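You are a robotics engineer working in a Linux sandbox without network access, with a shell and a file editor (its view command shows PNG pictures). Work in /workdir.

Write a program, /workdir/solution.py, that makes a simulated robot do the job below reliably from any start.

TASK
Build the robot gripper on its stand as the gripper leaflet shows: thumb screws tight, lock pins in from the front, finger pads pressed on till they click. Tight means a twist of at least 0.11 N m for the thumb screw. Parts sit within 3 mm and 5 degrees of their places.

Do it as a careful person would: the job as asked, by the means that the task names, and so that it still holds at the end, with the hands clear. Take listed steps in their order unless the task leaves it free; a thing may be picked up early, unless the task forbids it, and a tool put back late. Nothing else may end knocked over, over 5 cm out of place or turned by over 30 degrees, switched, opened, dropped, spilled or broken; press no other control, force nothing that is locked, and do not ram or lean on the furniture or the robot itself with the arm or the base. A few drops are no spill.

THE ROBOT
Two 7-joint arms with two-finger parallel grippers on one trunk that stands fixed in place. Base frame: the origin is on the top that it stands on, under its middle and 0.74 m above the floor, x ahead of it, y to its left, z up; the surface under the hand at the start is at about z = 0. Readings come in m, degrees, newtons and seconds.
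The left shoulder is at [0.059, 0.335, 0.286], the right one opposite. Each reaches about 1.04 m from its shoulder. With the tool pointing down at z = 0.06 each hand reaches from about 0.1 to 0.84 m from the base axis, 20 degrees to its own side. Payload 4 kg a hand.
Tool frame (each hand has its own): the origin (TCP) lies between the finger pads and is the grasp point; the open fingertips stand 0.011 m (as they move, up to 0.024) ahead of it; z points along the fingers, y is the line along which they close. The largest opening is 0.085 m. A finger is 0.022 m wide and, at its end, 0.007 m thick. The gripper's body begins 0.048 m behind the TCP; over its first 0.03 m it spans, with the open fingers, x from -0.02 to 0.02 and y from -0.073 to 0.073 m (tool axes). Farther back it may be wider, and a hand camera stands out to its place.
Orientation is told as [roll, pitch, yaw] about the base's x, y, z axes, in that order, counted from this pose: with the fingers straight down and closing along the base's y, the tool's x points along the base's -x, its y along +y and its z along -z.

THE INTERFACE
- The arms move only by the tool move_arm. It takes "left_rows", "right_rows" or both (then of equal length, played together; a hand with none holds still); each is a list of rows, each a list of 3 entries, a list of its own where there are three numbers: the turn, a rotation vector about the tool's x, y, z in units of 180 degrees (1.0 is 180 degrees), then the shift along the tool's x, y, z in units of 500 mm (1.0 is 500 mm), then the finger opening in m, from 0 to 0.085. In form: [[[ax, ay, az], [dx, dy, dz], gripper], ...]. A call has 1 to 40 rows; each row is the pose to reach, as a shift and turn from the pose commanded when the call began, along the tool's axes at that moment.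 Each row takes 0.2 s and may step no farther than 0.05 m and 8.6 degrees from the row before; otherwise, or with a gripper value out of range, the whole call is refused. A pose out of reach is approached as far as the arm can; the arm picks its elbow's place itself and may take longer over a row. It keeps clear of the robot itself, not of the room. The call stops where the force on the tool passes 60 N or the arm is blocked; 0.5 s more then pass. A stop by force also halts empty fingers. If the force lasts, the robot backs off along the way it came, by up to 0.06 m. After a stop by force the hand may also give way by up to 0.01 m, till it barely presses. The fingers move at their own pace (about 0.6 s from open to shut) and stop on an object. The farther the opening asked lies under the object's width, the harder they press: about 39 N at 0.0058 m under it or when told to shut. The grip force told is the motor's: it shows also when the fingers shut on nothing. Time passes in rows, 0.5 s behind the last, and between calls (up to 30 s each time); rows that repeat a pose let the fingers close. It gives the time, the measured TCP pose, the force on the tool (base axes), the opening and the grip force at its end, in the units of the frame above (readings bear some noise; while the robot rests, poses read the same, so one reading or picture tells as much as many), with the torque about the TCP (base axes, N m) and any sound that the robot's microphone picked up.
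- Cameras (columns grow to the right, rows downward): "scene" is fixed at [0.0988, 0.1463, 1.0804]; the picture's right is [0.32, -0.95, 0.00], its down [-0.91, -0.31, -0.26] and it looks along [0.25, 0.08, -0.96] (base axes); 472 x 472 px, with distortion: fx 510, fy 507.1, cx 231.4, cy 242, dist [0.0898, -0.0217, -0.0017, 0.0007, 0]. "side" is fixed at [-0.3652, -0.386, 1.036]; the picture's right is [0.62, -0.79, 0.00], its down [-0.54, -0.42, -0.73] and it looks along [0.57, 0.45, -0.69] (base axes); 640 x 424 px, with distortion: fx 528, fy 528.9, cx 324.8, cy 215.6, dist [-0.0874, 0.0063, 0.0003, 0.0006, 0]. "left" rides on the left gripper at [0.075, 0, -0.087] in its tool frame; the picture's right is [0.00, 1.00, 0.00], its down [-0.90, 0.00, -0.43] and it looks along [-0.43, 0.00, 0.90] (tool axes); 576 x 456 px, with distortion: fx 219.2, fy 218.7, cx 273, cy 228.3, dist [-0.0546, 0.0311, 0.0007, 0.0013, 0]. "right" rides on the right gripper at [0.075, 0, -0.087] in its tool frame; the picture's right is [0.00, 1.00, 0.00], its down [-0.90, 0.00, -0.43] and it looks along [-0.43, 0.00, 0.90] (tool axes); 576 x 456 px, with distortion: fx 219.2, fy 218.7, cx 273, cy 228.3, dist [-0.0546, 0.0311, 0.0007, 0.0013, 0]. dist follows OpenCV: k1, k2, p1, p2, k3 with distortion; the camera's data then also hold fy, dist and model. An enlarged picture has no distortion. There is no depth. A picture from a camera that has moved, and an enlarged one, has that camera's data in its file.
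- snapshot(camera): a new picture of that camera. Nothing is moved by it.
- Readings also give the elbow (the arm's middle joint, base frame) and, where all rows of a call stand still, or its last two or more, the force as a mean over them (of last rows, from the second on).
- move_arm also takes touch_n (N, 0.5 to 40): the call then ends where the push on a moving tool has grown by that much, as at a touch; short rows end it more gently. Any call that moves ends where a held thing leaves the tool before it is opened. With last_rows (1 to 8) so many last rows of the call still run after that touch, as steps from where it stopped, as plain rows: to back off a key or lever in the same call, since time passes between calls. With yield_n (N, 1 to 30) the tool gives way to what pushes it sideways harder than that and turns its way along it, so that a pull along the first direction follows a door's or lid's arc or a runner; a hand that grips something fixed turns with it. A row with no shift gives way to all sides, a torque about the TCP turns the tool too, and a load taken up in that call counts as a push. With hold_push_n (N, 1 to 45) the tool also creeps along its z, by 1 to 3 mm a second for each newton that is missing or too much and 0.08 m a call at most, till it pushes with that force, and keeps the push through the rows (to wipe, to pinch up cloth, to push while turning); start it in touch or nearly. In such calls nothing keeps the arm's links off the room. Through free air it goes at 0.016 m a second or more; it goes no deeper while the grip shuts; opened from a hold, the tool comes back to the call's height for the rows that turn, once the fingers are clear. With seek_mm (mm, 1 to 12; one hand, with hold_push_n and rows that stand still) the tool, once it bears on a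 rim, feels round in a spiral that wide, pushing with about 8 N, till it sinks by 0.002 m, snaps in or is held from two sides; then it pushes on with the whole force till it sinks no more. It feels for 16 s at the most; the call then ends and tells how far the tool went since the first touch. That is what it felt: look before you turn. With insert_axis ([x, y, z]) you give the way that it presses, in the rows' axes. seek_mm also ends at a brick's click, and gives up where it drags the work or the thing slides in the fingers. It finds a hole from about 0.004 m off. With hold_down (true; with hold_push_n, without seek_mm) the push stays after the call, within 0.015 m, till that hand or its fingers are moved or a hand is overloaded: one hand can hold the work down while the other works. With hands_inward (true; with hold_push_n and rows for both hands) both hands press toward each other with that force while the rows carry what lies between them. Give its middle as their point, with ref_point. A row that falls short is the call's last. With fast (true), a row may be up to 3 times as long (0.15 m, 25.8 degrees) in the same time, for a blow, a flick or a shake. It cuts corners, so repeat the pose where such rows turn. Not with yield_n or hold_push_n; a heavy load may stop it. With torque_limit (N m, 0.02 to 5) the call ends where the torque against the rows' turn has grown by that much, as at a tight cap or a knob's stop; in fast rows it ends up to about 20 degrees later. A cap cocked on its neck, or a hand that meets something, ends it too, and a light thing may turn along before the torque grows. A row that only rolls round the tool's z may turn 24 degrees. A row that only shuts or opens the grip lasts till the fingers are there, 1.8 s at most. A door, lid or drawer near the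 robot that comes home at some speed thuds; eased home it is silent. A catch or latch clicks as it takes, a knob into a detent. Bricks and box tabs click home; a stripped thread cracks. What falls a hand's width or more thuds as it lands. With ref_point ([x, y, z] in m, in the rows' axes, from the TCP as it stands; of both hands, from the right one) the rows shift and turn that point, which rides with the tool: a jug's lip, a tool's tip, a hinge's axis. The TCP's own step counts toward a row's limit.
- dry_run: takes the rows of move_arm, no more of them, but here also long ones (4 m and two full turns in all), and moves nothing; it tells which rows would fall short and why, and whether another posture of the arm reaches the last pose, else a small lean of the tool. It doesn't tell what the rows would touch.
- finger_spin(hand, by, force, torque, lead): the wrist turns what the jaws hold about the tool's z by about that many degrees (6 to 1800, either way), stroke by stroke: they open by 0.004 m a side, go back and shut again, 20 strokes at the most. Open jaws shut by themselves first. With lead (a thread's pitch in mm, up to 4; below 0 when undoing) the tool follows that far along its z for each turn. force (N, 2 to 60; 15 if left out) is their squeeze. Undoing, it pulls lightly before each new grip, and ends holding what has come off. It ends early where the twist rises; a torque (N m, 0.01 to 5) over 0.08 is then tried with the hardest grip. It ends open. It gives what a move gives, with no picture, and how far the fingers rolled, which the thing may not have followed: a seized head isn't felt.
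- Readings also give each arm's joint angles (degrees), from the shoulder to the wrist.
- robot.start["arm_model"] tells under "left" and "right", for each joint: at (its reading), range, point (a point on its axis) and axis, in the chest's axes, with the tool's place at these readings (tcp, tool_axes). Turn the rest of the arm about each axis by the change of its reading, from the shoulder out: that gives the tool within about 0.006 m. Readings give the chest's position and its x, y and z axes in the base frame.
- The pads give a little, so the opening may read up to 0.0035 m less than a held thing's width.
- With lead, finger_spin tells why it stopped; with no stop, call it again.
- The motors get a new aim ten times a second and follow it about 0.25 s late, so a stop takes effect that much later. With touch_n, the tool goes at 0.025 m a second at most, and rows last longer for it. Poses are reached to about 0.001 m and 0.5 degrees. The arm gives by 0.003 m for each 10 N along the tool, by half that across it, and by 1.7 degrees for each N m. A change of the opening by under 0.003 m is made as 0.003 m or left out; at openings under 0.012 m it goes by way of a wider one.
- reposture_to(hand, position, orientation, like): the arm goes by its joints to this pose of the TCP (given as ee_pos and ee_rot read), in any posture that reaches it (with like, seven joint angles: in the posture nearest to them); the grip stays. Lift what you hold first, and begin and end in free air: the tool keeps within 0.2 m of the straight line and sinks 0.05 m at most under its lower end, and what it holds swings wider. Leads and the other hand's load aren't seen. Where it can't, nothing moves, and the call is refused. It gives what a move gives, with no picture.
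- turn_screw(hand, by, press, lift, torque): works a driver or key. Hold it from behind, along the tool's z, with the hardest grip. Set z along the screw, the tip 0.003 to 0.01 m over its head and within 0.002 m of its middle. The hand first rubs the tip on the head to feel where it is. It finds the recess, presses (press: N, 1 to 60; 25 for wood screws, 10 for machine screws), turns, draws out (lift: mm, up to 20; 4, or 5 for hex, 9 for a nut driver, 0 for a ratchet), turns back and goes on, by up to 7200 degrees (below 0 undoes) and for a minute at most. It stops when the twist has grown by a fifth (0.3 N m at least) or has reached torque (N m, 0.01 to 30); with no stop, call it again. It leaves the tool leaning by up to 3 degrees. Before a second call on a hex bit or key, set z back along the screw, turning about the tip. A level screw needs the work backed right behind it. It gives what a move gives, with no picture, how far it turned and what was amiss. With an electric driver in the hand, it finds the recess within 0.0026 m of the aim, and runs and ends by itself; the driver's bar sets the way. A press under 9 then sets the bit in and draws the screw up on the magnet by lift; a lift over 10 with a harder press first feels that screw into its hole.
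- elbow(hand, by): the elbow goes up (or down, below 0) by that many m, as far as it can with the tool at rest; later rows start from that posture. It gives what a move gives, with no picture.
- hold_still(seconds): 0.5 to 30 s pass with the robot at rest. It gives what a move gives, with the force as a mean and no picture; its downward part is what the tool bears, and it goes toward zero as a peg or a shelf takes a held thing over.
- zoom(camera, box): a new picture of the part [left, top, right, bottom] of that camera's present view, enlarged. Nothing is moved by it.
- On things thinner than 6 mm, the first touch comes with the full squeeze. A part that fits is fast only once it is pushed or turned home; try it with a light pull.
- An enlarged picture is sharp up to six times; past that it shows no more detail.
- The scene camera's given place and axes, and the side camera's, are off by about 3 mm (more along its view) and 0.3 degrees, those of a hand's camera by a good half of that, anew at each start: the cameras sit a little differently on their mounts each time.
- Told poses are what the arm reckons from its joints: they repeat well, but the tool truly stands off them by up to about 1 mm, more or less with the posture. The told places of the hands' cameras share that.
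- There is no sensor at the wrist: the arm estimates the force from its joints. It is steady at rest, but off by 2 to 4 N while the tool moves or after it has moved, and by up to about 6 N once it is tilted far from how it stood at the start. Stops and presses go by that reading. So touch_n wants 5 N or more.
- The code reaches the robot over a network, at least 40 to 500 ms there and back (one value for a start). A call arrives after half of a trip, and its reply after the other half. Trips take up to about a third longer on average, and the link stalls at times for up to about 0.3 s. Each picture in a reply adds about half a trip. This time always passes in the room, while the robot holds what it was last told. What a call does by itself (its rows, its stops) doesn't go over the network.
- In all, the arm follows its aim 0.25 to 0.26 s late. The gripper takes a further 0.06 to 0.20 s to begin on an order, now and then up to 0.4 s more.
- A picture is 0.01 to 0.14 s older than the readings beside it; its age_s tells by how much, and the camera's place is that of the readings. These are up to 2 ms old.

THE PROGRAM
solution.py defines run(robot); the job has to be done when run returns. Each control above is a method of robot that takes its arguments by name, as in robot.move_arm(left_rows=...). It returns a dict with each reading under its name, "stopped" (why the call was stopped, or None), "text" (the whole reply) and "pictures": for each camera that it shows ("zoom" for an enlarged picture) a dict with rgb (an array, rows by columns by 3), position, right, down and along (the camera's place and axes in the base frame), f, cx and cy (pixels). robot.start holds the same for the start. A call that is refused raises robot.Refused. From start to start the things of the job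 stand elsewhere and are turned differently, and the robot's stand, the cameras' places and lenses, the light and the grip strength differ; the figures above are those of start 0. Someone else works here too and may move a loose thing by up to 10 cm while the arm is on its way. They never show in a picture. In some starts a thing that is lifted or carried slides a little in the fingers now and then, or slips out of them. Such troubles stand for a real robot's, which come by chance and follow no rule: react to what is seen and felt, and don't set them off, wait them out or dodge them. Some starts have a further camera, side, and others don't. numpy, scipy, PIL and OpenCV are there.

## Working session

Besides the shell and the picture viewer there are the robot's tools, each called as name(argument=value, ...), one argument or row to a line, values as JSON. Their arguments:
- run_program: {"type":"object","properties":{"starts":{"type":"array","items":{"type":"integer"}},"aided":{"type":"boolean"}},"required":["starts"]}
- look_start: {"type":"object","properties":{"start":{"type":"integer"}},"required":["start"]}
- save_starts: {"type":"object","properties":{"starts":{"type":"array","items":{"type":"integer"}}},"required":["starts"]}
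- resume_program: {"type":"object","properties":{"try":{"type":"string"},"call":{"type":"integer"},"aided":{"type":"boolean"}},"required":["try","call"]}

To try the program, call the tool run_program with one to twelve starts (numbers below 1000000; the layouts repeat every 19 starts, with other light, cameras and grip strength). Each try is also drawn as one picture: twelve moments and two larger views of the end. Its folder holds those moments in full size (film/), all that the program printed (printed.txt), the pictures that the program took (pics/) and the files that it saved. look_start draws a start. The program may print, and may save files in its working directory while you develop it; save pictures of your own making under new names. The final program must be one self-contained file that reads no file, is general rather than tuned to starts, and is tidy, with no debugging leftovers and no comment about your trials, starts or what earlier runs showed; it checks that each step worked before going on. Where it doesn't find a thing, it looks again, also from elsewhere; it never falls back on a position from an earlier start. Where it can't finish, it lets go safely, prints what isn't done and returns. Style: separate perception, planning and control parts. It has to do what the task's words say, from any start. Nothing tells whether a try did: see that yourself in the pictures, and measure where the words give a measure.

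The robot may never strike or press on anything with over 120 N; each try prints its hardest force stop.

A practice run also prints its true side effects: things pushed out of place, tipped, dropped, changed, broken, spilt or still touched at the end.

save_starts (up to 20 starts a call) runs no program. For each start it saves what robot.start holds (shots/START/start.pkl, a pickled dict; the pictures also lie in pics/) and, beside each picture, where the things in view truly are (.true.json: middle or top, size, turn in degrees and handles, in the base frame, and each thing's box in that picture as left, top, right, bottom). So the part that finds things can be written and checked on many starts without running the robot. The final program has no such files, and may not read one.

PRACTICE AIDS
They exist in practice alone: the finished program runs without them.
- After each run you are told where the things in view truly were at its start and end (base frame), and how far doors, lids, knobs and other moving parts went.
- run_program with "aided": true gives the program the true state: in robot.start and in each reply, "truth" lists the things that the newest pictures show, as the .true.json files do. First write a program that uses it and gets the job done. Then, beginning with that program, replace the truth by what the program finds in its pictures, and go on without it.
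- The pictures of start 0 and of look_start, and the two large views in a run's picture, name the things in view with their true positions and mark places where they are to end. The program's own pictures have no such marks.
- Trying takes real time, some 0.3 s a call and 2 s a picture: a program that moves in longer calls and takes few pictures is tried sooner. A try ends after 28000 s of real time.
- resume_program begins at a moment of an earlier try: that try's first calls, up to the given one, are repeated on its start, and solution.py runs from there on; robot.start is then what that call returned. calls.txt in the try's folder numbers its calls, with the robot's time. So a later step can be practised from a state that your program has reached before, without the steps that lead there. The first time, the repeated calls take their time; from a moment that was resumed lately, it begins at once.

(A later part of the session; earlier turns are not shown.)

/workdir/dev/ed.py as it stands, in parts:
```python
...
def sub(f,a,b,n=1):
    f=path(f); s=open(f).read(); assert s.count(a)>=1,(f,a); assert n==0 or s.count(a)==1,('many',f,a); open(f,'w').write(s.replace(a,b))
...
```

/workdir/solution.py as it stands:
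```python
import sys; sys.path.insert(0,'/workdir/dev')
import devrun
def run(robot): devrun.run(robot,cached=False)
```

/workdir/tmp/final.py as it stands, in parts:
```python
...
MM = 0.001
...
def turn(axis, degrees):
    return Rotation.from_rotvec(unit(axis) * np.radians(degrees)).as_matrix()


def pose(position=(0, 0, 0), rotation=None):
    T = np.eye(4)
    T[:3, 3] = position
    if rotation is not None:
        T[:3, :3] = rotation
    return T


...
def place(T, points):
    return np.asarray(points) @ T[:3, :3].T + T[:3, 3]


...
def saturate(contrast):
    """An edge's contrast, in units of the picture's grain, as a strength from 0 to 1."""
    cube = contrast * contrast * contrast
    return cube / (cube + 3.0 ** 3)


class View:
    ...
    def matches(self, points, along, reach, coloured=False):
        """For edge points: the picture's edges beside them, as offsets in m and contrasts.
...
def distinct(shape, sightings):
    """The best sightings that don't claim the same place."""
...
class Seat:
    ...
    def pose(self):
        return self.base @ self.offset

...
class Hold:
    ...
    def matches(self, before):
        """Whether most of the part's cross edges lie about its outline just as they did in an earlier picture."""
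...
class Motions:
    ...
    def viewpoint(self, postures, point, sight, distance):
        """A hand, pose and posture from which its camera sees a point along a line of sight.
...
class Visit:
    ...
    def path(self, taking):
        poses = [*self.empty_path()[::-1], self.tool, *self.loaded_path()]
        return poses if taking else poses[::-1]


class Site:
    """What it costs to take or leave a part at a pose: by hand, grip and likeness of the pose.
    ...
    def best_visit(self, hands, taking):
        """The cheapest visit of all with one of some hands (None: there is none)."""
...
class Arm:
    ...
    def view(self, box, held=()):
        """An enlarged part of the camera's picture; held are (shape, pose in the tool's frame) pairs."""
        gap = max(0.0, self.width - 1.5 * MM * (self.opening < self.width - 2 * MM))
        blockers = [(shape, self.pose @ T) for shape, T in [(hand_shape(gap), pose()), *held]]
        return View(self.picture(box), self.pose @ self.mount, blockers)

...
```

```bash
cd /workdir; sed -n 194,201p dev/m21_search.py; echo ----; sed -n 296,305p dev/m22_scene.py; echo ----; sed -n 44,48p dev/m33_grasp.py; echo ...; sed -n 194,198p dev/m33_grasp.py; echo ...; sed -n 279,285p dev/m33_grasp.py; echo ----; sed -n 102,110p dev/m41_hands.py; cat dev/ed.py; sed -n 1,60p tmp/final.py
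```

```text
            shaken.append(shake(shape, T, seeing, rise, tilt))
    found = []
    for score, T in sorted(shaken, key=lambda pair: -pair[0]):
        views = views_of(shape, T, overheads, 4 if shape.radius < 0.1 else 6)
        if views and (score > 0.85 * max(s for s, _ in shaken) or sum(s.score > good for s in distinct(shape, found)) < count):
            found.append(fit(shape, T, views, (4, 4, rise[1] / 8, tilt, tilt, 6), None, others, overheads[0].cell))
    return distinct(shape, found)[:count]

----
        if len(chosen) < 6:
            return False
        points, along, weight = self.shape.outline(eye, chosen)
        (old, was, _), (new, now, way) = (
            hold.view.matches(place(hold.pose, points), along @ hold.pose[:3, :3].T, 0.8 * MM) for hold in (before, self))
        weight = weight * (way @ self.view.camera[:3, 1]) ** 2
        both = saturate(np.minimum(was[:, :, None], now[:, None])) * (np.abs(old[:, :, None] - new[:, None]) < 0.25 * MM)
        note("like", weight @ both.max((1, 2)) / max(weight @ saturate(was).max(1), 4.0))
        return weight @ both.max((1, 2)) > 0.7 * max(weight @ saturate(was).max(1), 4.0)

----
        tip = fingertip(width)
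        within = skin[(skin[:, 2] < tip) & (np.abs(skin[:, 0]) < np.where(skin[:, 2] < tip - 0.036, 0.022, 0.012))]
        room = np.interp(within[:, 2], [-0.0775, tip - 0.0445, tip - 0.036], [0.004, width / 2 - MM, width / 2 + 0.6 * MM])
        return np.all((np.abs(within[:, 1]) < room) & (within[:, 2] > -0.046))

...

        def touches(way):
            steps = np.vstack([np.linspace(a, b, 13)[1:] for a, b in itertools.pairwise([0 * Z, *way, way[-1] + 0.06 * Z])])
            points = skin + steps[:, None]
            return sum(shape.filled(place(inverse(T), points), -0.7 * MM).sum() for shape, T in others)
...
        for poses in ([[planned.part_pose]] if planned else []) + choices:
            relief = self._relief(poses[0][:3, 3], part)
            for T in poses:
                visit = Site(kind, T, relief, [0.02 * Z], self.TAKING, self.motions, grips=grip).best_visit([hand], False)
                if visit:
                    return visit
        raise Trouble(f"no place found to lay the {kind.name} down")
----
        """Two pictures of the housing from its front, with the jaws measured in them."""
        self.motions.furnish(self.scene)
        point, views = place(self.scene.housing, (0, -0.01, 0.012)), []
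        for sides in ((35, 55, 15, 80, 110), (-35, -55, -15, -80, -110)):
            sights = (self.scene.housing[:3, :3] @ turn(Z, yaw) @ turn(X, lean) @ -Z for lean in (35, 22) for yaw in sides)
            found = next(filter(None, (self.motions.viewpoint(self.postures, point, sight, 0.25) for sight in sights)), None)
            if found:
                arm = self.bring(*found)
                arm.set_opening(Arm.WIDEST)
"""dev only: small edits"""
import glob
def path(f): return glob.glob(f'/workdir/dev/{f}*.py')[0]
def sub(f,a,b,n=1):
    f=path(f); s=open(f).read(); assert s.count(a)>=1,(f,a); assert n==0 or s.count(a)==1,('many',f,a); open(f,'w').write(s.replace(a,b))
def span(f,a,b,new):
    f=path(f); s=open(f).read(); i=s.index(a); j=s.index(b,i+1) if b else len(s); open(f,'w').write(s[:i]+new+s[j:])
"""Builds the robot gripper on its stand, step by step as its leaflet shows.

The file has five parts: geometry and the shapes of the things, perception
(finding those shapes in pictures), planning (grasps, postures, paths), control
(the robot's calls) and the job itself. Poses are 4 x 4 matrices in the base
frame and lengths are in metres, unless a name or a comment says otherwise.
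"""
import copy
import functools
import itertools

import cv2
import numpy as np
from scipy.spatial import ConvexHull
from scipy.spatial.transform import Rotation

cv2.setNumThreads(1)

# ============================================================================
# Geometry
# ============================================================================

MM = 0.001
X, Y, Z = np.eye(3)
HANDS = ("left", "right")
TOOL_DOWN = np.diag([-1.0, 1.0, -1.0])


def unit(v):
    v = np.asarray(v, float)
    return v / np.maximum(np.linalg.norm(v, axis=-1, keepdims=True), 1e-12)


def turn(axis, degrees):
    return Rotation.from_rotvec(unit(axis) * np.radians(degrees)).as_matrix()


def pose(position=(0, 0, 0), rotation=None):
    T = np.eye(4)
    T[:3, 3] = position
    if rotation is not None:
        T[:3, :3] = rotation
    return T


def inverse(T):
    return pose(-T[:3, :3].T @ T[:3, 3], T[:3, :3].T)


def place(T, points):
    return np.asarray(points) @ T[:3, :3].T + T[:3, 3]


def shifted(T, offset):
    """The pose moved by an offset given in the base frame."""
    return pose(T[:3, 3] + offset, T[:3, :3])


def rotvec(R):
    return Rotation.from_matrix(R).as_rotvec()
```

```bash
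cd /workdir; cp -r dev tmp/dev_bak10; python - <<'E'
import sys; sys.path.insert(0,'dev')
from ed import sub
sub('m21',"""        if views and (score > 0.85 * max(s for s, _ in shaken) or sum(s.score > good for s in distinct(shape, found)) < count):
""","""        if views and (score > 0.85 * max(s for s, _ in shaken)
                      or sum(s.score > good for s in distinct(shape, found)) < count):
""")
sub('m22',"""            hold.view.matches(place(hold.pose, points), along @ hold.pose[:3, :3].T, 0.8 * MM) for hold in (before, self))
""","""            hold.view.matches(place(hold.pose, points), along @ hold.pose[:3, :3].T, 0.8 * MM)
            for hold in (before, self))
""")
sub('m22',"""        both = saturate(np.minimum(was[:, :, None], now[:, None])) * (np.abs(old[:, :, None] - new[:, None]) < 0.25 * MM)
""","""        alike = np.abs(old[:, :, None] - new[:, None]) < 0.25 * MM
        both = saturate(np.minimum(was[:, :, None], now[:, None])) * alike
""")
sub('m33',"""        room = np.interp(within[:, 2], [-0.0775, tip - 0.0445, tip - 0.036], [0.004, width / 2 - MM, width / 2 + 0.6 * MM])
""","""        room = np.interp(within[:, 2], [-0.0775, tip - 0.0445, tip - 0.036],
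                         [0.004, width / 2 - MM, width / 2 + 0.6 * MM])
""")
sub('m33',"""            steps = np.vstack([np.linspace(a, b, 13)[1:] for a, b in itertools.pairwise([0 * Z, *way, way[-1] + 0.06 * Z])])
""","""            legs = itertools.pairwise([0 * Z, *way, way[-1] + 0.06 * Z])
            steps = np.vstack([np.linspace(a, b, 13)[1:] for a, b in legs])
""")
sub('m33',"""                visit = Site(kind, T, relief, [0.02 * Z], self.TAKING, self.motions, grips=grip).best_visit([hand], False)
""","""                site = Site(kind, T, relief, [0.02 * Z], self.TAKING, self.motions, grips=grip)
                visit = site.best_visit([hand], False)
""")
sub('m41',"""            sights = (self.scene.housing[:3, :3] @ turn(Z, yaw) @ turn(X, lean) @ -Z for lean in (35, 22) for yaw in sides)
            found = next(filter(None, (self.motions.viewpoint(self.postures, point, sight, 0.25) for sight in sights)), None)
""","""            sights = (self.scene.housing[:3, :3] @ turn(Z, yaw) @ turn(X, lean) @ -Z
                      for lean in (35, 22) for yaw in sides)
            viewpoints = (self.motions.viewpoint(self.postures, point, sight, 0.25) for sight in sights)
            found = next(filter(None, viewpoints), None)
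""")
E
sed -n 272,288p dev/m33_grasp.py; sed -n 190,206p dev/m33_grasp.py; dev/final; diff tmp/final.py solution.py; awk 'length>120' solution.py | wc -l; python -m pyflakes solution.py 2>&1 | head; python -c "
import solution; print(solution.run)"; grep -n "open(\|pickle\|np.load\|imread\|truth\|print(" solution.py
```

```text
                    self.motions, seat, grips)

    def set_aside(self, part, hand, grip, planned=None):
        """A visit that leaves a part on the bench in the grip that it is in: as planned, or else as best it can."""
        kind = part.kind
        hanging = np.linalg.solve(grip.tools[0, :3, :3].T, -Z)
        stances = [(up, 0) for up, _ in kind.steady_rests] + [(hanging, height) for height in (0, 0.005, 0.012)]
        choices = [[kind.lying(up, yaw, spot + height * Z) for yaw in (0, 180, 90, -90)]
                   for (up, height), spot in itertools.product(stances, self.free_spots(3, hand))]
        for poses in ([[planned.part_pose]] if planned else []) + choices:
            relief = self._relief(poses[0][:3, 3], part)
            for T in poses:
                site = Site(kind, T, relief, [0.02 * Z], self.TAKING, self.motions, grips=grip)
                visit = site.best_visit([hand], False)
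                if visit:
                    return visit
        raise Trouble(f"no place found to lay the {kind.name} down")
        kind, others = part.kind, self.scene.near(part.middle, part.kind.shape.radius + 0.05, [part])
        for holder in (*self.scene.holders(kind), seat):
            if holder.holds(part):
                return [holder.pose[:3, 2] * (kind.travel + 0.006)]
        skin = place(part.pose, kind.shape.skin[:, :3])

        def touches(way):
            legs = itertools.pairwise([0 * Z, *way, way[-1] + 0.06 * Z])
            steps = np.vstack([np.linspace(a, b, 13)[1:] for a, b in legs])
            points = skin + steps[:, None]
            return sum(shape.filled(place(inverse(T), points), -0.7 * MM).sum() for shape, T in others)

        upward = [0.02 * Z]
        if not touches(upward):
            return upward
        sideways = [[0.003 * Z, 0.003 * Z + turn(Z, yaw) @ X * length]
                    for length in (0.012, 0.03) for yaw in range(0, 360, 30)]
2848 lines
955c955,956
<         if views and (score > 0.85 * max(s for s, _ in shaken) or sum(s.score > good for s in distinct(shape, found)) < count):
---
>         if views and (score > 0.85 * max(s for s, _ in shaken)
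>                       or sum(s.score > good for s in distinct(shape, found)) < count):
1281c1282,1283
<             hold.view.matches(place(hold.pose, points), along @ hold.pose[:3, :3].T, 0.8 * MM) for hold in (before, self))
---
>             hold.view.matches(place(hold.pose, points), along @ hold.pose[:3, :3].T, 0.8 * MM)
>             for hold in (before, self))
1283c1285,1286
<         both = saturate(np.minimum(was[:, :, None], now[:, None])) * (np.abs(old[:, :, None] - new[:, None]) < 0.25 * MM)
---
>         alike = np.abs(old[:, :, None] - new[:, None]) < 0.25 * MM
>         both = saturate(np.minimum(was[:, :, None], now[:, None])) * alike
1725c1728,1729
<         room = np.interp(within[:, 2], [-0.0775, tip - 0.0445, tip - 0.036], [0.004, width / 2 - MM, width / 2 + 0.6 * MM])
---
>         room = np.interp(within[:, 2], [-0.0775, tip - 0.0445, tip - 0.036],
>                          [0.004, width / 2 - MM, width / 2 + 0.6 * MM])
1875c1879,1880
<             steps = np.vstack([np.linspace(a, b, 13)[1:] for a, b in itertools.pairwise([0 * Z, *way, way[-1] + 0.06 * Z])])
---
>             legs = itertools.pairwise([0 * Z, *way, way[-1] + 0.06 * Z])
>             steps = np.vstack([np.linspace(a, b, 13)[1:] for a, b in legs])
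1961c1966,1967
<                 visit = Site(kind, T, relief, [0.02 * Z], self.TAKING, self.motions, grips=grip).best_visit([hand], False)
---
>                 site = Site(kind, T, relief, [0.02 * Z], self.TAKING, self.motions, grips=grip)
>                 visit = site.best_visit([hand], False)
2280,2281c2286,2289
<             sights = (self.scene.housing[:3, :3] @ turn(Z, yaw) @ turn(X, lean) @ -Z for lean in (35, 22) for yaw in sides)
<             found = next(filter(None, (self.motions.viewpoint(self.postures, point, sight, 0.25) for sight in sights)), None)
---
>             sights = (self.scene.housing[:3, :3] @ turn(Z, yaw) @ turn(X, lean) @ -Z
>                       for lean in (35, 22) for yaw in sides)
>             viewpoints = (self.motions.viewpoint(self.postures, point, sight, 0.25) for sight in sights)
>             found = next(filter(None, viewpoints), None)
0
python3.13: No module named pyflakes
<function run at 0x7f08c78c67a0>
2759:                print(f"Looking again: {lost}.")
2762:                print(f"Trying again: {trouble}.")
2840:            print(f"Giving up: {reason} ({type(reason).__name__}).")
2843:        print(f"Not done: {', '.join(names)}." if names else "The gripper is built.")
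```

```bash
cd /workdir; grep -n "alike\|\blegs\b\|viewpoints" solution.py; sed -n 2690,2848p solution.py
```

```text
1120:        The cover, whose faces are alike, counts as lying face up.
1285:        alike = np.abs(old[:, :, None] - new[:, None]) < 0.25 * MM
1286:        both = saturate(np.minimum(was[:, :, None], now[:, None])) * alike
1732:    def alike(self, n):
1827:            self.cost[h, self.grips.alike(n), likeness] = np.inf
1879:            legs = itertools.pairwise([0 * Z, *way, way[-1] + 0.06 * Z])
1880:            steps = np.vstack([np.linspace(a, b, 13)[1:] for a, b in legs])
1921:        """The cheapest chain of legs from one site to another by way of any of the stops."""
1924:        legs = {(a, b): Leg(a, b, start.grips.costs + costs[a] + costs[b])
1926:        chains = {a: [legs[a, end]] for a in origins}
1928:            chains = {a: min([chain, *[[legs[a, b], *chains[b.rest]] for b in stops if b.rest is not a]],
2006:            legs = self._cheapest_legs(start, stops, end)
2007:            first = legs[0]
2008:            if any(np.isinf(leg.cost) for leg in legs):
2010:            if any([leg.check() for leg in legs]):
2013:                      for leg in legs for site in (leg.start, leg.end) if site.motions]
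2016:            leaving = visits[1] if first.end.seat else self._set_down(part, first, legs[1])
2019:            start.cost[first.h, grips.alike(first.n)] = np.inf
2288:            viewpoints = (self.motions.viewpoint(self.postures, point, sight, 0.25) for sight in sights)
2289:            found = next(filter(None, viewpoints), None)
                visit = self.transfers.set_aside(part, hand, handling.grip, visit)
            handling.carry(visit)
            if handling.suits(visit) or not handling.seen:
                break
        handling.lay_down()
        return None

    def move_on(self, part, seat, shunned):
        """Takes a part one leg on its way; true if that leg ends in its seat."""
        taking, leaving, stop = self.transfers.plan(part, seat, self.shop.in_use, shunned)
        self.handling = Handling(self.shop, part, taking)
        self.handling.take()
        return self.deliver(leaving, stop) is seat

    def let_go(self):
        """Puts down what a hand still holds, and lifts the hands clear."""
        handling = self.handling
        if handling and handling.aloft:
            handling.check_width()
            handling.arm.rise()
            self.deliver()
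        elif handling and handling.held is not None:
            handling.release()
        self.handling = None
        self.shop.lift_hands()

    def recover(self):
        """Clears up after trouble: empties the hands and looks for the parts that have gone astray."""
        self.let_go()
        while self.astray:
            self.shop.find_again(self.astray.pop())

    def standing_out(self, part, number):
        """How far a part stands out of its seat, by a look from two sides; a rack in the wrong tooth counts so too."""
        misfit = self.scene.misfit(part, number, self.shop.look_at_assembly())
        if misfit is None:
            raise Lost(part, "isn't seen in its seat")
        if part.kind is PINION:
            self.scene.slide_jaws(self.scene.closed + np.radians(heading(misfit[:3, 0])) * PITCH_RADIUS)
        if part.kind is RACK and number == 0:
            self.scene.slide_jaws(self.scene.closed + misfit[0, 3])
        elif part.kind is RACK and abs(misfit[0, 3]) > 0.0032:
            return abs(misfit[0, 3])
        return misfit[2, 3] + part.kind.shape.radius * np.radians(max(0.0, angle(misfit[:3, 2], Z) - 2))

    def secure(self, part, number, tolerance):
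        """Checks a part that has been put in, and tightens it if it is a screw; true if it is home."""
        proud = self.standing_out(part, number)
        if part.kind is SCREW and proud < SCREW.falls + 0.0025:
            if not tighten(self.shop, self.scene.seat(SCREW, number)):
                return False
            proud = self.standing_out(part, number)
        home = proud < tolerance or (part.clicked and proud < 0.003)
        if home:
            part.number, part.pose = number, self.scene.home(part.kind, number)
        return home

    def persist(self, step, attempts):
        """Tries a step till it tells that it is done, clearing up after each trouble; false if it never does.

        The step gets the number of the attempt and the tool's poses at which something went wrong.
        """
        shunned = []
        for attempt in range(attempts):
            try:
                self.recover()
                if step(attempt, shunned):
                    return True
            except Lost as lost:
                print(f"Looking again: {lost}.")
                self.astray += [lost.part] * (lost.part.number is None)
            except Trouble as trouble:
                print(f"Trying again: {trouble}.")
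                shunned += [self.handling.visit.tool] if self.handling else []
        return False

    def fit_part(self, kind, number):
        def step(attempt, shunned):
            seat = self.scene.seat(kind, number)
            part, tolerance = self.next_part(kind, seat), 0.0018 if attempt < 4 else 0.0025
            return ((seat.holds(part) and self.secure(part, number, tolerance))
                    or (self.move_on(part, seat, shunned) and self.secure(part, number, tolerance)))

        if not self.persist(step, self.ATTEMPTS):
            raise Unfinished(f"the {kind.name} couldn't be fitted")

    def centre_jaws(self, tolerance):
        """Slides the jaws back to their places, if they have left them."""
        def step(attempt, shunned):
            shift = self.scene.rack_shift
            if abs(shift) < tolerance:
                return True
            handles = [self.scene.fitted(PAD, n) or self.scene.fitted(FINGER, n) or self.scene.fitted(RACK, n)
                       for n in (attempt % 2, 1 - attempt % 2)]
            for part in filter(None, handles):
                visit = self.transfers.nudge(part, -(shift + np.sign(shift) * BACKLASH) * part.pose[:3, 0])
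                if visit:
                    self.handling = Handling(self.shop, part, visit)
                    self.handling.nudge()
                    self.scene.slide_jaws(self.scene.closed - shift)
                    self.shop.look_at_assembly()
                    return False
            return True

        self.persist(step, 4)

    def undone(self):
        """The (kind, number) pairs of the seats that are still empty, in the leaflet's order."""
        return [(kind, number) for kind in STEPS for number in range(len(kind.seats))
                if not self.scene.fitted(kind, number)]

    def inspect(self):
        """Looks the gripper over; a part that has come out of its seat counts as loose again."""
        def step(*_):
            views = self.shop.look_at_assembly()
            for part in self.scene.parts:
                if part.kind in (PIN, PAD, SENSOR, CAMERA):
                    misfit = self.scene.misfit(part, part.number, views)
                    part.number = None if misfit is None or misfit[2, 3] > 0.003 else part.number
            return True

        self.persist(step, 3)

    def build(self):
        for _ in range(2):
            for kind, number in self.undone():
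                self.fit_part(kind, number)
                if kind is not PINION:
                    self.centre_jaws(0.002)
            self.centre_jaws(0.0005)
            self.inspect()
            if not self.undone():
                return

    def withdraw(self):
        """Lets go of everything and takes both hands well clear."""
        def step(*_):
            for arm in self.shop.arms.values():
                self.shop.park(arm)
            return True

        self.astray = []
        self.persist(step, 4)

    def work(self):
        """Does the job; whatever ends it, the hands let go and withdraw, and what is left undone is told."""
        try:
            self.prepare()
            self.build()
        except Exception as reason:
            print(f"Giving up: {reason} ({type(reason).__name__}).")
        self.withdraw()
        names = [kind.name for kind, _ in self.undone()]
        print(f"Not done: {', '.join(names)}." if names else "The gripper is built.")


def run(robot):
    Job(robot).work()
```

run_program(
  starts=[3000,3001,3002,3003,3004,3005,3006,3007,3008,3009],
)

```text
start 3000: the program ran to its end; ended at 1650 s after 781 calls; force stops 0; side effects: none; picture: runs/045_start3000/film.png
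truly, at the start (base frame, m): jaw rack middle [0.46, 0.596, 0.026], turned -125.0 degrees; gripper finger middle [0.452, 0.669, 0.042], turned 161.0 degrees; lock pin middle [0.339, 0.699, 0.026], turned -98.0 degrees; jaw sensor middle [0.371, 0.531, 0.033], turned -98.0 degrees; jaw rack middle [0.14, 0.419, 0.018], turned -108.0 degrees; gripper finger middle [0.438, 0.217, 0.042], turned -97.0 degrees; lock pin middle [0.313, 0.217, 0.026], turned -97.0 degrees; jaw sensor middle [0.348, 0.05, 0.033], turned -97.0 degrees; jaw pinion middle [0.282, 0.718, 0.016], turned 105.0 degrees; gripper cover middle [0.418, 0.092, 0.019], turned -97.0 degrees; wrist camera middle [0.17, 0.118, 0.01], turned 8.0 degrees; finger pad middle [0.307, 0.553, 0.019], turned -98.0 degrees; thumb screw middle [0.396, 0.563, 0.026], turned -163.0 degrees; finger pad middle [0.287, 0.081, 0.019], turned 70.0 degrees; thumb screw middle [0.355, 0.102, 0.027], turned 83.0 degrees; right parts board middle [0.354, 0.132, 0.018], turned -97.0 degrees
truly, at the end (base frame, m): jaw rack middle [0.351, 0.419, 0.076], turned -90.0 degrees; gripper finger middle [0.359, 0.382, 0.109], turned 90.0 degrees; lock pin middle [0.352, 0.376, 0.085], turned -90.0 degrees; jaw sensor middle [0.325, 0.472, 0.069], turned -90.0 degrees; jaw rack middle [0.365, 0.403, 0.076], turned 90.0 degrees; gripper finger middle [0.358, 0.44, 0.109], turned -90.0 degrees; lock pin middle [0.351, 0.446, 0.085], turned -91.0 degrees; jaw sensor middle [0.325, 0.348, 0.069], turned 90.0 degrees; jaw pinion middle [0.358, 0.41, 0.07], turned 150.0 degrees; gripper cover middle [0.358, 0.41, 0.073], turned -90.0 degrees; wrist camera middle [0.32, 0.41, 0.063], turned -90.0 degrees; finger pad middle [0.358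, 0.43, 0.136], turned 89.0 degrees; thumb screw middle [0.358, 0.474, 0.081], turned -97.0 degrees; finger pad middle [0.359, 0.392, 0.136], turned -90.0 degrees; thumb screw middle [0.358, 0.346, 0.081], turned 140.0 degrees
The gripper is built.

start 3001: the program ran to its end; ended at 2168 s after 928 calls; force stops 0; side effects: none; picture: runs/045_start3001/film.png
truly, at the start (base frame, m): jaw rack middle [0.182, 0.365, 0.018], turned 70.0 degrees; gripper finger middle [0.325, 0.206, 0.042], turned -107.0 degrees; lock pin middle [0.222, 0.254, 0.026], turned -100.0 degrees; jaw sensor middle [0.249, 0.086, 0.033], turned -100.0 degrees; jaw rack middle [0.097, 0.078, 0.018], turned 106.0 degrees; gripper finger middle [0.365, -0.152, 0.042], turned -93.0 degrees; lock pin middle [0.241, -0.16, 0.026], turned -93.0 degrees; jaw sensor middle [0.288, -0.324, 0.033], turned -93.0 degrees; jaw pinion middle [0.346, 0.348, 0.012], turned 77.0 degrees; gripper cover middle [0.355, -0.278, 0.019], turned -93.0 degrees; wrist camera middle [0.191, -0.44, 0.01], turned -87.0 degrees; finger pad middle [0.186, 0.109, 0.019], turned -100.0 degrees; thumb screw middle [0.258, 0.137, 0.027], turned 80.0 degrees; finger pad middle [0.223, -0.309, 0.019], turned -93.0 degrees; thumb screw middle [0.291, -0.272, 0.027], turned 87.0 degrees; gripper leaflet middle [0.53, -0.115, 0.133], turned -96.0 degrees
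truly, at the end (base frame, m): jaw rack middle [0.265, -0.048, 0.076], turned 90.0 degrees; gripper finger middle [0.258, -0.068, 0.109], turned 90.0 degrees; lock pin middle [0.252, -0.074, 0.085], turned -92.0 degrees; jaw sensor middle [0.225, 0.022, 0.069], turned -91.0 degrees; jaw rack middle [0.251, -0.031, 0.076], turned -91.0 degrees; gripper finger middle [0.258, -0.01, 0.109], turned -91.0 degrees; lock pin middle [0.251, -0.004, 0.085], turned -90.0 degrees; jaw sensor middle [0.225, -0.102, 0.069], turned -90.0 degrees; jaw pinion middle [0.258, -0.04, 0.07], turned 27.0 degrees; gripper cover middle [0.259, -0.04, 0.073], turned 90.0 degrees; wrist camera middle [0.22, -0.04, 0.063], turned -89.0 degrees; finger pad middle [0.258, -0.02, 0.136], turned -91.0 degrees; thumb screw middle [0.258, 0.024, 0.081], turned 123.0 degrees; finger pad middle [0.258, -0.058, 0.136], turned 90.0 degrees; thumb screw middle [0.258, -0.104, 0.081], turned 137.0 degrees
Trying again: the left arm was stopped on its way (stopped (left hand): the held thing left the tool; the commanded pose is now the measured one).
Looking again: the pinion has slipped out of the fingers.
Trying again: the right hand was stopped on its way out (stopped in row 4 (right hand): the held thing left the tool; the commanded pose is now the measured one).
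Looking again: the rack has slipped out of the fingers.
Trying again: the left hand was stopped on its way out (stopped in row 2 (left hand): the held thing left the tool; the commanded pose is now the measured one).
Looking again: the wrist camera has slipped out of the fingers.
Looking again: the wrist camera can't be gripped as it seems to lie.
The gripper is built.

start 3002: the program ran to its end; ended at 1854 s after 858 calls; force stops 0; side effects: none; picture: runs/045_start3002/film.png
truly, at the start (base frame, m): jaw rack middle [0.533, 0.571, 0.018], turned 80.0 degrees; gripper finger middle [0.327, 0.562, 0.042], turned -77.0 degrees; lock pin middle [0.209, 0.519, 0.026], turned -77.0 degrees; jaw sensor middle [0.299, 0.375, 0.033], turned -77.0 degrees; jaw rack middle [0.29, 0.257, 0.019], turned 115.0 degrees; gripper finger middle [0.415, 0.092, 0.042], turned 45.0 degrees; lock pin middle [0.309, 0.07, 0.026], turned -91.0 degrees; jaw sensor middle [0.363, -0.092, 0.033], turned -91.0 degrees; jaw pinion middle [0.228, 0.676, 0.012], turned -72.0 degrees; gripper cover middle [0.428, -0.043, 0.019], turned -91.0 degrees; wrist camera middle [0.223, -0.012, 0.01], turned 179.0 degrees; finger pad middle [0.232, 0.372, 0.019], turned -77.0 degrees; thumb screw middle [0.288, 0.426, 0.027], turned 103.0 degrees; finger pad middle [0.302, -0.098, 0.019], turned 65.0 degrees; thumb screw middle [0.364, -0.04, 0.027], turned 89.0 degrees; right parts board middle [0.36, -0.01, 0.018], turned -91.0 degrees
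truly, at the end (base frame, m): jaw rack middle [0.365, 0.253, 0.076], turned 90.0 degrees; gripper finger middle [0.358, 0.232, 0.109], turned 90.0 degrees; lock pin middle [0.352, 0.226, 0.085], turned -90.0 degrees; jaw sensor middle [0.325, 0.322, 0.069], turned -90.0 degrees; jaw rack middle [0.351, 0.269, 0.076], turned -89.0 degrees; gripper finger middle [0.358, 0.29, 0.109], turned -89.0 degrees; lock pin middle [0.351, 0.296, 0.085], turned -90.0 degrees; jaw sensor middle [0.325, 0.198, 0.069], turned 90.0 degrees; jaw pinion middle [0.358, 0.26, 0.07], turned 179.0 degrees; gripper cover middle [0.358, 0.26, 0.073], turned -90.0 degrees; wrist camera middle [0.32, 0.26, 0.063], turned -90.0 degrees; finger pad middle [0.358, 0.28, 0.136], turned 90.0 degrees; thumb screw middle [0.358, 0.324, 0.081], turned -25.0 degrees; finger pad middle [0.358, 0.242, 0.136], turned 90.0 degrees; thumb screw middle [0.358, 0.196, 0.081], turned 59.0 degrees
Trying again: the right hand didn't get where it should (None).
Trying again: the right hand didn't get where it should (None).
Trying again: the right hand didn't get where it should (None).
The gripper is built.

start 3003: the program ran to its end; ended at 2877 s after 1234 calls; force stops 0; side effects: none; picture: runs/045_start3003/film.png
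truly, at the start (base frame, m): jaw rack middle [0.146, 0.577, 0.018], turned -97.0 degrees; gripper finger middle [0.36, 0.69, 0.042], turned -90.0 degrees; lock pin middle [0.236, 0.674, 0.026], turned -90.0 degrees; jaw sensor middle [0.292, 0.513, 0.033], turned -90.0 degrees; jaw rack middle [0.2, 0.332, 0.018], turned 111.0 degrees; gripper finger middle [0.288, 0.209, 0.042], turned -111.0 degrees; lock pin middle [0.156, 0.196, 0.026], turned -93.0 degrees; jaw sensor middle [0.202, 0.032, 0.033], turned -93.0 degrees; jaw pinion middle [0.493, 0.63, 0.012], turned 163.0 degrees; gripper cover middle [0.269, 0.079, 0.019], turned -93.0 degrees; wrist camera middle [0.18, 0.39, 0.01], turned 34.0 degrees; finger pad middle [0.226, 0.525, 0.019], turned -90.0 degrees; thumb screw middle [0.292, 0.565, 0.027], turned 90.0 degrees; finger pad middle [0.137, 0.048, 0.019], turned -93.0 degrees; thumb screw middle [0.205, 0.084, 0.027], turned 87.0 degrees; gripper leaflet middle [0.564, 0.279, 0.133], turned -88.0 degrees
truly, at the end (base frame, m): jaw rack middle [0.315, 0.353, 0.076], turned 90.0 degrees; gripper finger middle [0.308, 0.332, 0.109], turned 90.0 degrees; lock pin middle [0.301, 0.326, 0.085], turned -91.0 degrees; jaw sensor middle [0.275, 0.422, 0.069], turned -90.0 degrees; jaw rack middle [0.302, 0.369, 0.076], turned -90.0 degrees; gripper finger middle [0.309, 0.39, 0.109], turned -90.0 degrees; lock pin middle [0.302, 0.396, 0.085], turned -92.0 degrees; jaw sensor middle [0.275, 0.298, 0.069], turned -90.0 degrees; jaw pinion middle [0.308, 0.36, 0.07], turned -62.0 degrees; gripper cover middle [0.308, 0.36, 0.073], turned -90.0 degrees; wrist camera middle [0.27, 0.36, 0.063], turned -90.0 degrees; finger pad middle [0.308, 0.38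, 0.136], turned 90.0 degrees; thumb screw middle [0.308, 0.424, 0.081], turned -112.0 degrees; finger pad middle [0.308, 0.342, 0.136], turned 90.0 degrees; thumb screw middle [0.308, 0.296, 0.081], turned -161.0 degrees
Trying again: the left hand was stopped on its way out (stopped in row 3 (left hand): the held thing left the tool; the commanded pose is now the measured one).
Looking again: the finger has slipped out of the fingers.
Trying again: the finger lies otherwise than planned for.
Trying again: the left hand didn't get where it should (stopped in row 6 (left hand): the force on the tool changed by as much as was asked; the commanded pose now lies on the row's line, as far along as the tool got).
Trying again: the left hand didn't get where it should (stopped in row 27 (left hand): the held thing left the tool; the commanded pose is now the measured one).
Looking again: the finger has slipped out of the fingers.
Looking again: the finger didn't stay where it was laid.
Trying again: the right arm was stopped on its way (stopped (right hand): the held thing left the tool; the commanded pose is now the measured one).
Looking again: the wrist camera has slipped out of the fingers.
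Trying again: the right arm was stopped on its way (stopped (right hand): the held thing left the tool; the commanded pose is now the measured one).
Looking again: the wrist camera has slipped out of the fingers.
The gripper is built.

start 3004: the program ran to its end; ended at 2044 s after 927 calls; force stops 0; side effects: none; picture: runs/045_start3004/film.png
truly, at the start (base frame, m): jaw rack middle [0.173, 0.222, 0.018], turned -130.0 degrees; gripper finger middle [0.439, 0.426, 0.042], turned -94.0 degrees; lock pin middle [0.315, 0.419, 0.026], turned -94.0 degrees; jaw sensor middle [0.359, 0.255, 0.033], turned -94.0 degrees; jaw rack middle [0.448, 0.156, 0.018], turned -158.0 degrees; gripper finger middle [0.456, -0.093, 0.042], turned 89.0 degrees; lock pin middle [0.318, -0.08, 0.026], turned -96.0 degrees; jaw sensor middle [0.356, -0.246, 0.033], turned -96.0 degrees; jaw pinion middle [0.241, 0.094, 0.012], turned -60.0 degrees; gripper cover middle [0.425, -0.203, 0.019], turned -96.0 degrees; wrist camera middle [0.099, 0.101, 0.01], turned -147.0 degrees; finger pad middle [0.298, 0.282, 0.019], turned 131.0 degrees; thumb screw middle [0.362, 0.307, 0.027], turned 86.0 degrees; finger pad middle [0.292, -0.227, 0.019], turned -96.0 degrees; thumb screw middle [0.362, -0.195, 0.027], turned 84.0 degrees; right parts board middle [0.361, -0.164, 0.018], turned -96.0 degrees
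truly, at the end (base frame, m): jaw rack middle [0.365, 0.052, 0.076], turned 90.0 degrees; gripper finger middle [0.359, 0.031, 0.109], turned 90.0 degrees; lock pin middle [0.352, 0.025, 0.085], turned -90.0 degrees; jaw sensor middle [0.325, 0.122, 0.069], turned 90.0 degrees; jaw rack middle [0.352, 0.068, 0.076], turned -90.0 degrees; gripper finger middle [0.359, 0.09, 0.109], turned -90.0 degrees; lock pin middle [0.352, 0.095, 0.085], turned -90.0 degrees; jaw sensor middle [0.325, -0.002, 0.069], turned 90.0 degrees; jaw pinion middle [0.358, 0.06, 0.07], turned -151.0 degrees; gripper cover middle [0.359, 0.06, 0.073], turned -90.0 degrees; wrist camera middle [0.32, 0.06, 0.063], turned -90.0 degrees; finger pad middle [0.359, 0.08, 0.136], turned -91.0 degrees; thumb screw middle [0.358, 0.124, 0.081], turned -116.0 degrees; finger pad middle [0.359, 0.042, 0.136], turned -90.0 degrees; thumb screw middle [0.358, -0.004, 0.081], turned 141.0 degrees
Trying again: the left arm was stopped on its way (stopped (left hand): the held thing left the tool; the commanded pose is now the measured one).
Looking again: the finger pad has slipped out of the fingers.
Trying again: the left hand didn't get where it should (stopped in row 31 (left hand): the held thing left the tool; the commanded pose is now the measured one).
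Looking again: the wrist camera has slipped out of the fingers.
The gripper is built.

start 3005: the program ran to its end; ended at 1583 s after 804 calls; force stops 0; side effects: none; picture: runs/045_start3005/film.png
truly, at the start (base frame, m): jaw rack middle [0.078, 0.204, 0.018], turned 153.0 degrees; gripper finger middle [0.44, 0.337, 0.042], turned -57.0 degrees; lock pin middle [0.308, 0.347, 0.026], turned -86.0 degrees; jaw sensor middle [0.374, 0.19, 0.033], turned -86.0 degrees; jaw rack middle [0.253, 0.075, 0.018], turned -152.0 degrees; gripper finger middle [0.425, -0.044, 0.042], turned -81.0 degrees; lock pin middle [0.305, -0.078, 0.026], turned -81.0 degrees; jaw sensor middle [0.386, -0.229, 0.033], turned -81.0 degrees; jaw pinion middle [0.569, 0.441, 0.012], turned -174.0 degrees; gripper cover middle [0.441, -0.169, 0.019], turned -81.0 degrees; wrist camera middle [0.472, 0.128, 0.01], turned -175.0 degrees; finger pad middle [0.308, 0.198, 0.019], turned -86.0 degrees; thumb screw middle [0.371, 0.242, 0.027], turned 94.0 degrees; finger pad middle [0.319, -0.227, 0.019], turned -81.0 degrees; thumb screw middle [0.377, -0.177, 0.027], turned 99.0 degrees; left parts board middle [0.365, 0.272, 0.018], turned -86.0 degrees
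truly, at the end (base frame, m): jaw rack middle [0.365, 0.052, 0.076], turned 90.0 degrees; gripper finger middle [0.359, 0.031, 0.109], turned 90.0 degrees; lock pin middle [0.352, 0.025, 0.085], turned -91.0 degrees; jaw sensor middle [0.325, 0.122, 0.069], turned 90.0 degrees; jaw rack middle [0.352, 0.069, 0.076], turned -90.0 degrees; gripper finger middle [0.359, 0.089, 0.109], turned -90.0 degrees; lock pin middle [0.352, 0.096, 0.085], turned -90.0 degrees; jaw sensor middle [0.325, -0.002, 0.069], turned 90.0 degrees; jaw pinion middle [0.358, 0.06, 0.07], turned 87.0 degrees; gripper cover middle [0.358, 0.06, 0.073], turned -90.0 degrees; wrist camera middle [0.32, 0.06, 0.063], turned -90.0 degrees; finger pad middle [0.359, 0.079, 0.136], turned -90.0 degrees; thumb screw middle [0.358, 0.124, 0.081], turned -43.0 degrees; finger pad middle [0.359, 0.042, 0.136], turned -90.0 degrees; thumb screw middle [0.358, -0.004, 0.081], turned 137.0 degrees
Looking again: the finger pad isn't where it was.
Trying again: the right hand didn't get where it should (None).
The gripper is built.

start 3006: the program ran to its end; ended at 1745 s after 831 calls; force stops 0; side effects: none; picture: runs/045_start3006/film.png
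truly, at the start (base frame, m): jaw rack middle [0.05, 0.551, 0.018], turned -120.0 degrees; gripper finger middle [0.36, 0.639, 0.042], turned -90.0 degrees; lock pin middle [0.236, 0.624, 0.026], turned -90.0 degrees; jaw sensor middle [0.292, 0.463, 0.033], turned -90.0 degrees; jaw rack middle [0.254, -0.106, 0.018], turned 130.0 degrees; gripper finger middle [0.353, 0.208, 0.042], turned -27.0 degrees; lock pin middle [0.249, 0.169, 0.026], turned -85.0 degrees; jaw sensor middle [0.318, 0.013, 0.033], turned -85.0 degrees; jaw pinion middle [0.499, 0.545, 0.012], turned 63.0 degrees; gripper cover middle [0.378, 0.068, 0.019], turned -85.0 degrees; wrist camera middle [0.361, 0.383, 0.016], turned -135.0 degrees; finger pad middle [0.226, 0.475, 0.019], turned -90.0 degrees; thumb screw middle [0.241, 0.597, 0.018], turned 147.0 degrees; finger pad middle [0.265, 0.035, 0.019], turned -127.0 degrees; thumb screw middle [0.314, 0.065, 0.027], turned 95.0 degrees; right parts board middle [0.307, 0.094, 0.018], turned -85.0 degrees
truly, at the end (base frame, m): jaw rack middle [0.302, 0.318, 0.076], turned -90.0 degrees; gripper finger middle [0.308, 0.282, 0.109], turned 90.0 degrees; lock pin middle [0.301, 0.276, 0.085], turned -90.0 degrees; jaw sensor middle [0.275, 0.372, 0.069], turned -90.0 degrees; jaw rack middle [0.315, 0.303, 0.076], turned 90.0 degrees; gripper finger middle [0.309, 0.34, 0.109], turned -90.0 degrees; lock pin middle [0.302, 0.345, 0.085], turned -90.0 degrees; jaw sensor middle [0.275, 0.248, 0.069], turned 90.0 degrees; jaw pinion middle [0.308, 0.31, 0.07], turned -30.0 degrees; gripper cover middle [0.308, 0.31, 0.073], turned -90.0 degrees; wrist camera middle [0.27, 0.31, 0.063], turned -90.0 degrees; finger pad middle [0.309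, 0.33, 0.136], turned -90.0 degrees; thumb screw middle [0.308, 0.374, 0.081], turned -71.0 degrees; finger pad middle [0.308, 0.292, 0.136], turned -90.0 degrees; thumb screw middle [0.308, 0.246, 0.081], turned 139.0 degrees
The gripper is built.

start 3007: the program ran to its end; ended at 2169 s after 1030 calls; force stops 0; side effects: none; picture: runs/045_start3007/film.png
truly, at the start (base frame, m): jaw rack middle [0.076, 0.181, 0.018], turned -177.0 degrees; gripper finger middle [0.343, 0.363, 0.042], turned -84.0 degrees; lock pin middle [0.221, 0.336, 0.026], turned -84.0 degrees; jaw sensor middle [0.292, 0.181, 0.033], turned -84.0 degrees; jaw rack middle [0.098, 0.004, 0.018], turned 134.0 degrees; gripper finger middle [0.324, -0.145, 0.042], turned 174.0 degrees; lock pin middle [0.209, -0.211, 0.026], turned -60.0 degrees; jaw sensor middle [0.339, -0.321, 0.033], turned -60.0 degrees; jaw pinion middle [0.463, 0.356, 0.012], turned -150.0 degrees; gripper cover middle [0.369, -0.246, 0.019], turned -60.0 degrees; wrist camera middle [0.375, 0.071, 0.01], turned -52.0 degrees; finger pad middle [0.215, 0.206, 0.019], turned -113.0 degrees; thumb screw middle [0.287, 0.232, 0.027], turned 96.0 degrees; finger pad middle [0.269, -0.311, 0.019], turned -134.0 degrees; thumb screw middle [0.303, -0.232, 0.018], turned 31.0 degrees; gripper leaflet middle [0.581, -0.052, 0.133], turned -98.0 degrees
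truly, at the end (base frame, m): jaw rack middle [0.315, 0.003, 0.076], turned 90.0 degrees; gripper finger middle [0.309, -0.018, 0.109], turned 90.0 degrees; lock pin middle [0.302, -0.024, 0.085], turned -92.0 degrees; jaw sensor middle [0.275, 0.072, 0.069], turned 90.0 degrees; jaw rack middle [0.301, 0.019, 0.076], turned -91.0 degrees; gripper finger middle [0.308, 0.04, 0.109], turned -91.0 degrees; lock pin middle [0.301, 0.046, 0.085], turned -90.0 degrees; jaw sensor middle [0.275, -0.052, 0.069], turned 90.0 degrees; jaw pinion middle [0.308, 0.01, 0.07], turned 120.0 degrees; gripper cover middle [0.309, 0.011, 0.073], turned 90.0 degrees; wrist camera middle [0.27, 0.01, 0.063], turned -90.0 degrees; finger pad middle [0.308, 0.03, 0.136], turned 89.0 degrees; thumb screw middle [0.308, 0.074, 0.081], turned -10.0 degrees; finger pad middle [0.309, -0.007, 0.136], turned -90.0 degrees; thumb screw middle [0.308, -0.054, 0.081], turned 144.0 degrees
Looking again: the rack isn't where it was.
Trying again: the left arm was stopped on its way (stopped (left hand): the held thing left the tool; the commanded pose is now the measured one).
Looking again: the sensor has slipped out of the fingers.
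Trying again: the sensor's width shows that it lies on its other side.
Trying again: the left hand didn't get where it should (stopped in row 24 (left hand): the held thing left the tool; the commanded pose is now the measured one).
Looking again: the sensor has slipped out of the fingers.
Trying again: the sensor doesn't go in.
Trying again: the left arm was stopped on its way (stopped (left hand): the held thing left the tool; the commanded pose is now the measured one).
Looking again: the sensor has slipped out of the fingers.
The gripper is built.

start 3008: the program ran to its end; ended at 1761 s after 879 calls; force stops 0; side effects: none; picture: runs/045_start3008/film.png
truly, at the start (base frame, m): jaw rack middle [0.568, 0.288, 0.018], turned 39.0 degrees; gripper finger middle [0.383, 0.297, 0.042], turned -62.0 degrees; lock pin middle [0.248, 0.281, 0.026], turned -78.0 degrees; jaw sensor middle [0.336, 0.135, 0.033], turned -78.0 degrees; jaw rack middle [0.183, -0.098, 0.018], turned 166.0 degrees; gripper finger middle [0.341, -0.189, 0.042], turned -97.0 degrees; lock pin middle [0.217, -0.189, 0.026], turned -97.0 degrees; jaw sensor middle [0.252, -0.356, 0.033], turned -97.0 degrees; jaw pinion middle [0.275, 0.031, 0.012], turned -60.0 degrees; gripper cover middle [0.322, -0.314, 0.019], turned -97.0 degrees; wrist camera middle [0.148, -0.246, 0.016], turned -139.0 degrees; finger pad middle [0.275, 0.119, 0.019], turned 113.0 degrees; thumb screw middle [0.325, 0.186, 0.027], turned 102.0 degrees; finger pad middle [0.211, -0.32, 0.019], turned 155.0 degrees; thumb screw middle [0.259, -0.304, 0.027], turned 83.0 degrees; gripper leaflet middle [0.614, -0.013, 0.133], turned -74.0 degrees
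truly, at the end (base frame, m): jaw rack middle [0.365, -0.047, 0.076], turned 90.0 degrees; gripper finger middle [0.359, -0.068, 0.109], turned 90.0 degrees; lock pin middle [0.351, -0.074, 0.085], turned -96.0 degrees; jaw sensor middle [0.325, 0.022, 0.069], turned 90.0 degrees; jaw rack middle [0.352, -0.032, 0.076], turned -90.0 degrees; gripper finger middle [0.359, -0.01, 0.109], turned -90.0 degrees; lock pin middle [0.352, -0.004, 0.085], turned -91.0 degrees; jaw sensor middle [0.325, -0.102, 0.069], turned 90.0 degrees; jaw pinion middle [0.358, -0.04, 0.07], turned 1.0 degrees; gripper cover middle [0.358, -0.04, 0.073], turned 90.0 degrees; wrist camera middle [0.32, -0.04, 0.063], turned -90.0 degrees; finger pad middle [0.359, -0.02, 0.136], turned -90.0 degrees; thumb screw middle [0.358, 0.024, 0.081], turned -116.0 degrees; finger pad middle [0.359, -0.059, 0.136], turned 90.0 degrees; thumb screw middle [0.358, -0.104, 0.081], turned 138.0 degrees
Looking again: the lock pin isn't between the fingers as planned.
Trying again: the right arm was stopped on its way (stopped (right hand): the held thing left the tool; the commanded pose is now the measured one).
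Looking again: the sensor has slipped out of the fingers.
The gripper is built.

start 3009: the program ran to its end; ended at 4230 s after 1236 calls; force stops 0; side effects: none; picture: runs/045_start3009/film.png
truly, at the start (base frame, m): jaw rack middle [0.155, 0.074, 0.018], turned 156.0 degrees; gripper finger middle [0.44, 0.381, 0.042], turned -91.0 degrees; lock pin middle [0.316, 0.368, 0.026], turned -91.0 degrees; jaw sensor middle [0.368, 0.206, 0.033], turned -91.0 degrees; jaw rack middle [0.24, 0.085, 0.018], turned -112.0 degrees; gripper finger middle [0.429, -0.092, 0.042], turned 152.0 degrees; lock pin middle [0.298, -0.129, 0.026], turned -84.0 degrees; jaw sensor middle [0.371, -0.283, 0.033], turned -84.0 degrees; jaw pinion middle [0.448, 0.199, 0.02], turned 84.0 degrees; gripper cover middle [0.429, -0.227, 0.019], turned -84.0 degrees; wrist camera middle [0.482, 0.003, 0.01], turned 120.0 degrees; finger pad middle [0.306, 0.242, 0.019], turned 45.0 degrees; thumb screw middle [0.369, 0.258, 0.027], turned 89.0 degrees; finger pad middle [0.304, -0.279, 0.019], turned -84.0 degrees; thumb screw middle [0.366, -0.232, 0.027], turned 96.0 degrees; left parts board middle [0.366, 0.288, 0.018], turned -91.0 degrees
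truly, at the end (base frame, m): jaw rack middle [0.289, 0.041, 0.008], turned -99.0 degrees; gripper finger middle [0.44, 0.381, 0.042], turned -91.0 degrees; lock pin middle [0.316, 0.368, 0.026], turned -91.0 degrees; jaw sensor middle [0.368, 0.206, 0.033], turned -91.0 degrees; jaw rack middle [0.352, 0.068, 0.076], turned -90.0 degrees; gripper finger middle [0.429, -0.092, 0.042], turned 152.0 degrees; lock pin middle [0.298, -0.129, 0.026], turned -84.0 degrees; jaw sensor middle [0.371, -0.283, 0.033], turned -84.0 degrees; jaw pinion middle [0.358, 0.06, 0.07], turned 0.0 degrees; gripper cover middle [0.429, -0.227, 0.019], turned -84.0 degrees; wrist camera middle [0.482, 0.003, 0.01], turned 120.0 degrees; finger pad middle [0.306, 0.242, 0.019], turned 45.0 degrees; thumb screw middle [0.369, 0.258, 0.027], turned 89.0 degrees; finger pad middle [0.304, -0.279, 0.019], turned -84.0 degrees; thumb screw middle [0.366, -0.232, 0.027], turned 96.0 degrees
Looking again: the pinion isn't where it was.
Trying again: the right arm was stopped on its way (stopped (right hand): the held thing left the tool; the commanded pose is now the measured one).
Looking again: the rack has slipped out of the fingers.
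Looking again: the rack can't be gripped as it seems to lie.
Looking again: the rack can't be gripped as it seems to lie.
Looking again: the rack can't be gripped as it seems to lie.
Looking again: the rack isn't where it was.
Looking again: the rack can't be gripped as it seems to lie.
Looking again: the rack isn't where it was.
Looking again: the rack can't be gripped as it seems to lie.
Looking again: the rack isn't where it was.
Looking again: the rack can't be gripped as it seems to lie.
Looking again: the rack isn't where it was.
Looking again: the rack isn't where it was.
Giving up: the rack couldn't be fitted (Unfinished).
Not done: rack, cover, thumb screw, thumb screw, finger, finger, lock pin, lock pin, finger pad, finger pad, sensor, sensor, wrist camera.
```

```bash
cd /workdir; cp solution.py tmp/final_045.py; ls -la --time-style=full-iso runs/045_start*/film.png | awk '{print $7, $9}'; ls runs/045_start3009 runs/045_start3009/pics | head -20; ls runs/045_start3009/pics | wc -l; head -3 runs/045_start3009/calls.txt | cut -c1-250; grep -n "left the tool" runs/045_start3009/calls.txt | cut -c1-200
```

```text
00:00:00.000000000 runs/045_start3000/film.png
00:00:00.000000000 runs/045_start3001/film.png
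00:00:00.000000000 runs/045_start3002/film.png
00:00:00.000000000 runs/045_start3003/film.png
00:00:00.000000000 runs/045_start3004/film.png
00:00:00.000000000 runs/045_start3005/film.png
00:00:00.000000000 runs/045_start3006/film.png
00:00:00.000000000 runs/045_start3007/film.png
00:00:00.000000000 runs/045_start3008/film.png
00:00:00.000000000 runs/045_start3009/film.png
runs/045_start3009:
calls.txt
film
film.png
pics
printed.txt
solution.py

runs/045_start3009/pics:
000_left.json
000_left.png
000_right.json
000_right.png
000_scene.json
000_scene.png
000_side.json
000_side.png
001_zoom.json
001_zoom.png
002_zoom.json
908
1 0.3 s zoom
2 0.9 s zoom
3 1.6 s zoom
```

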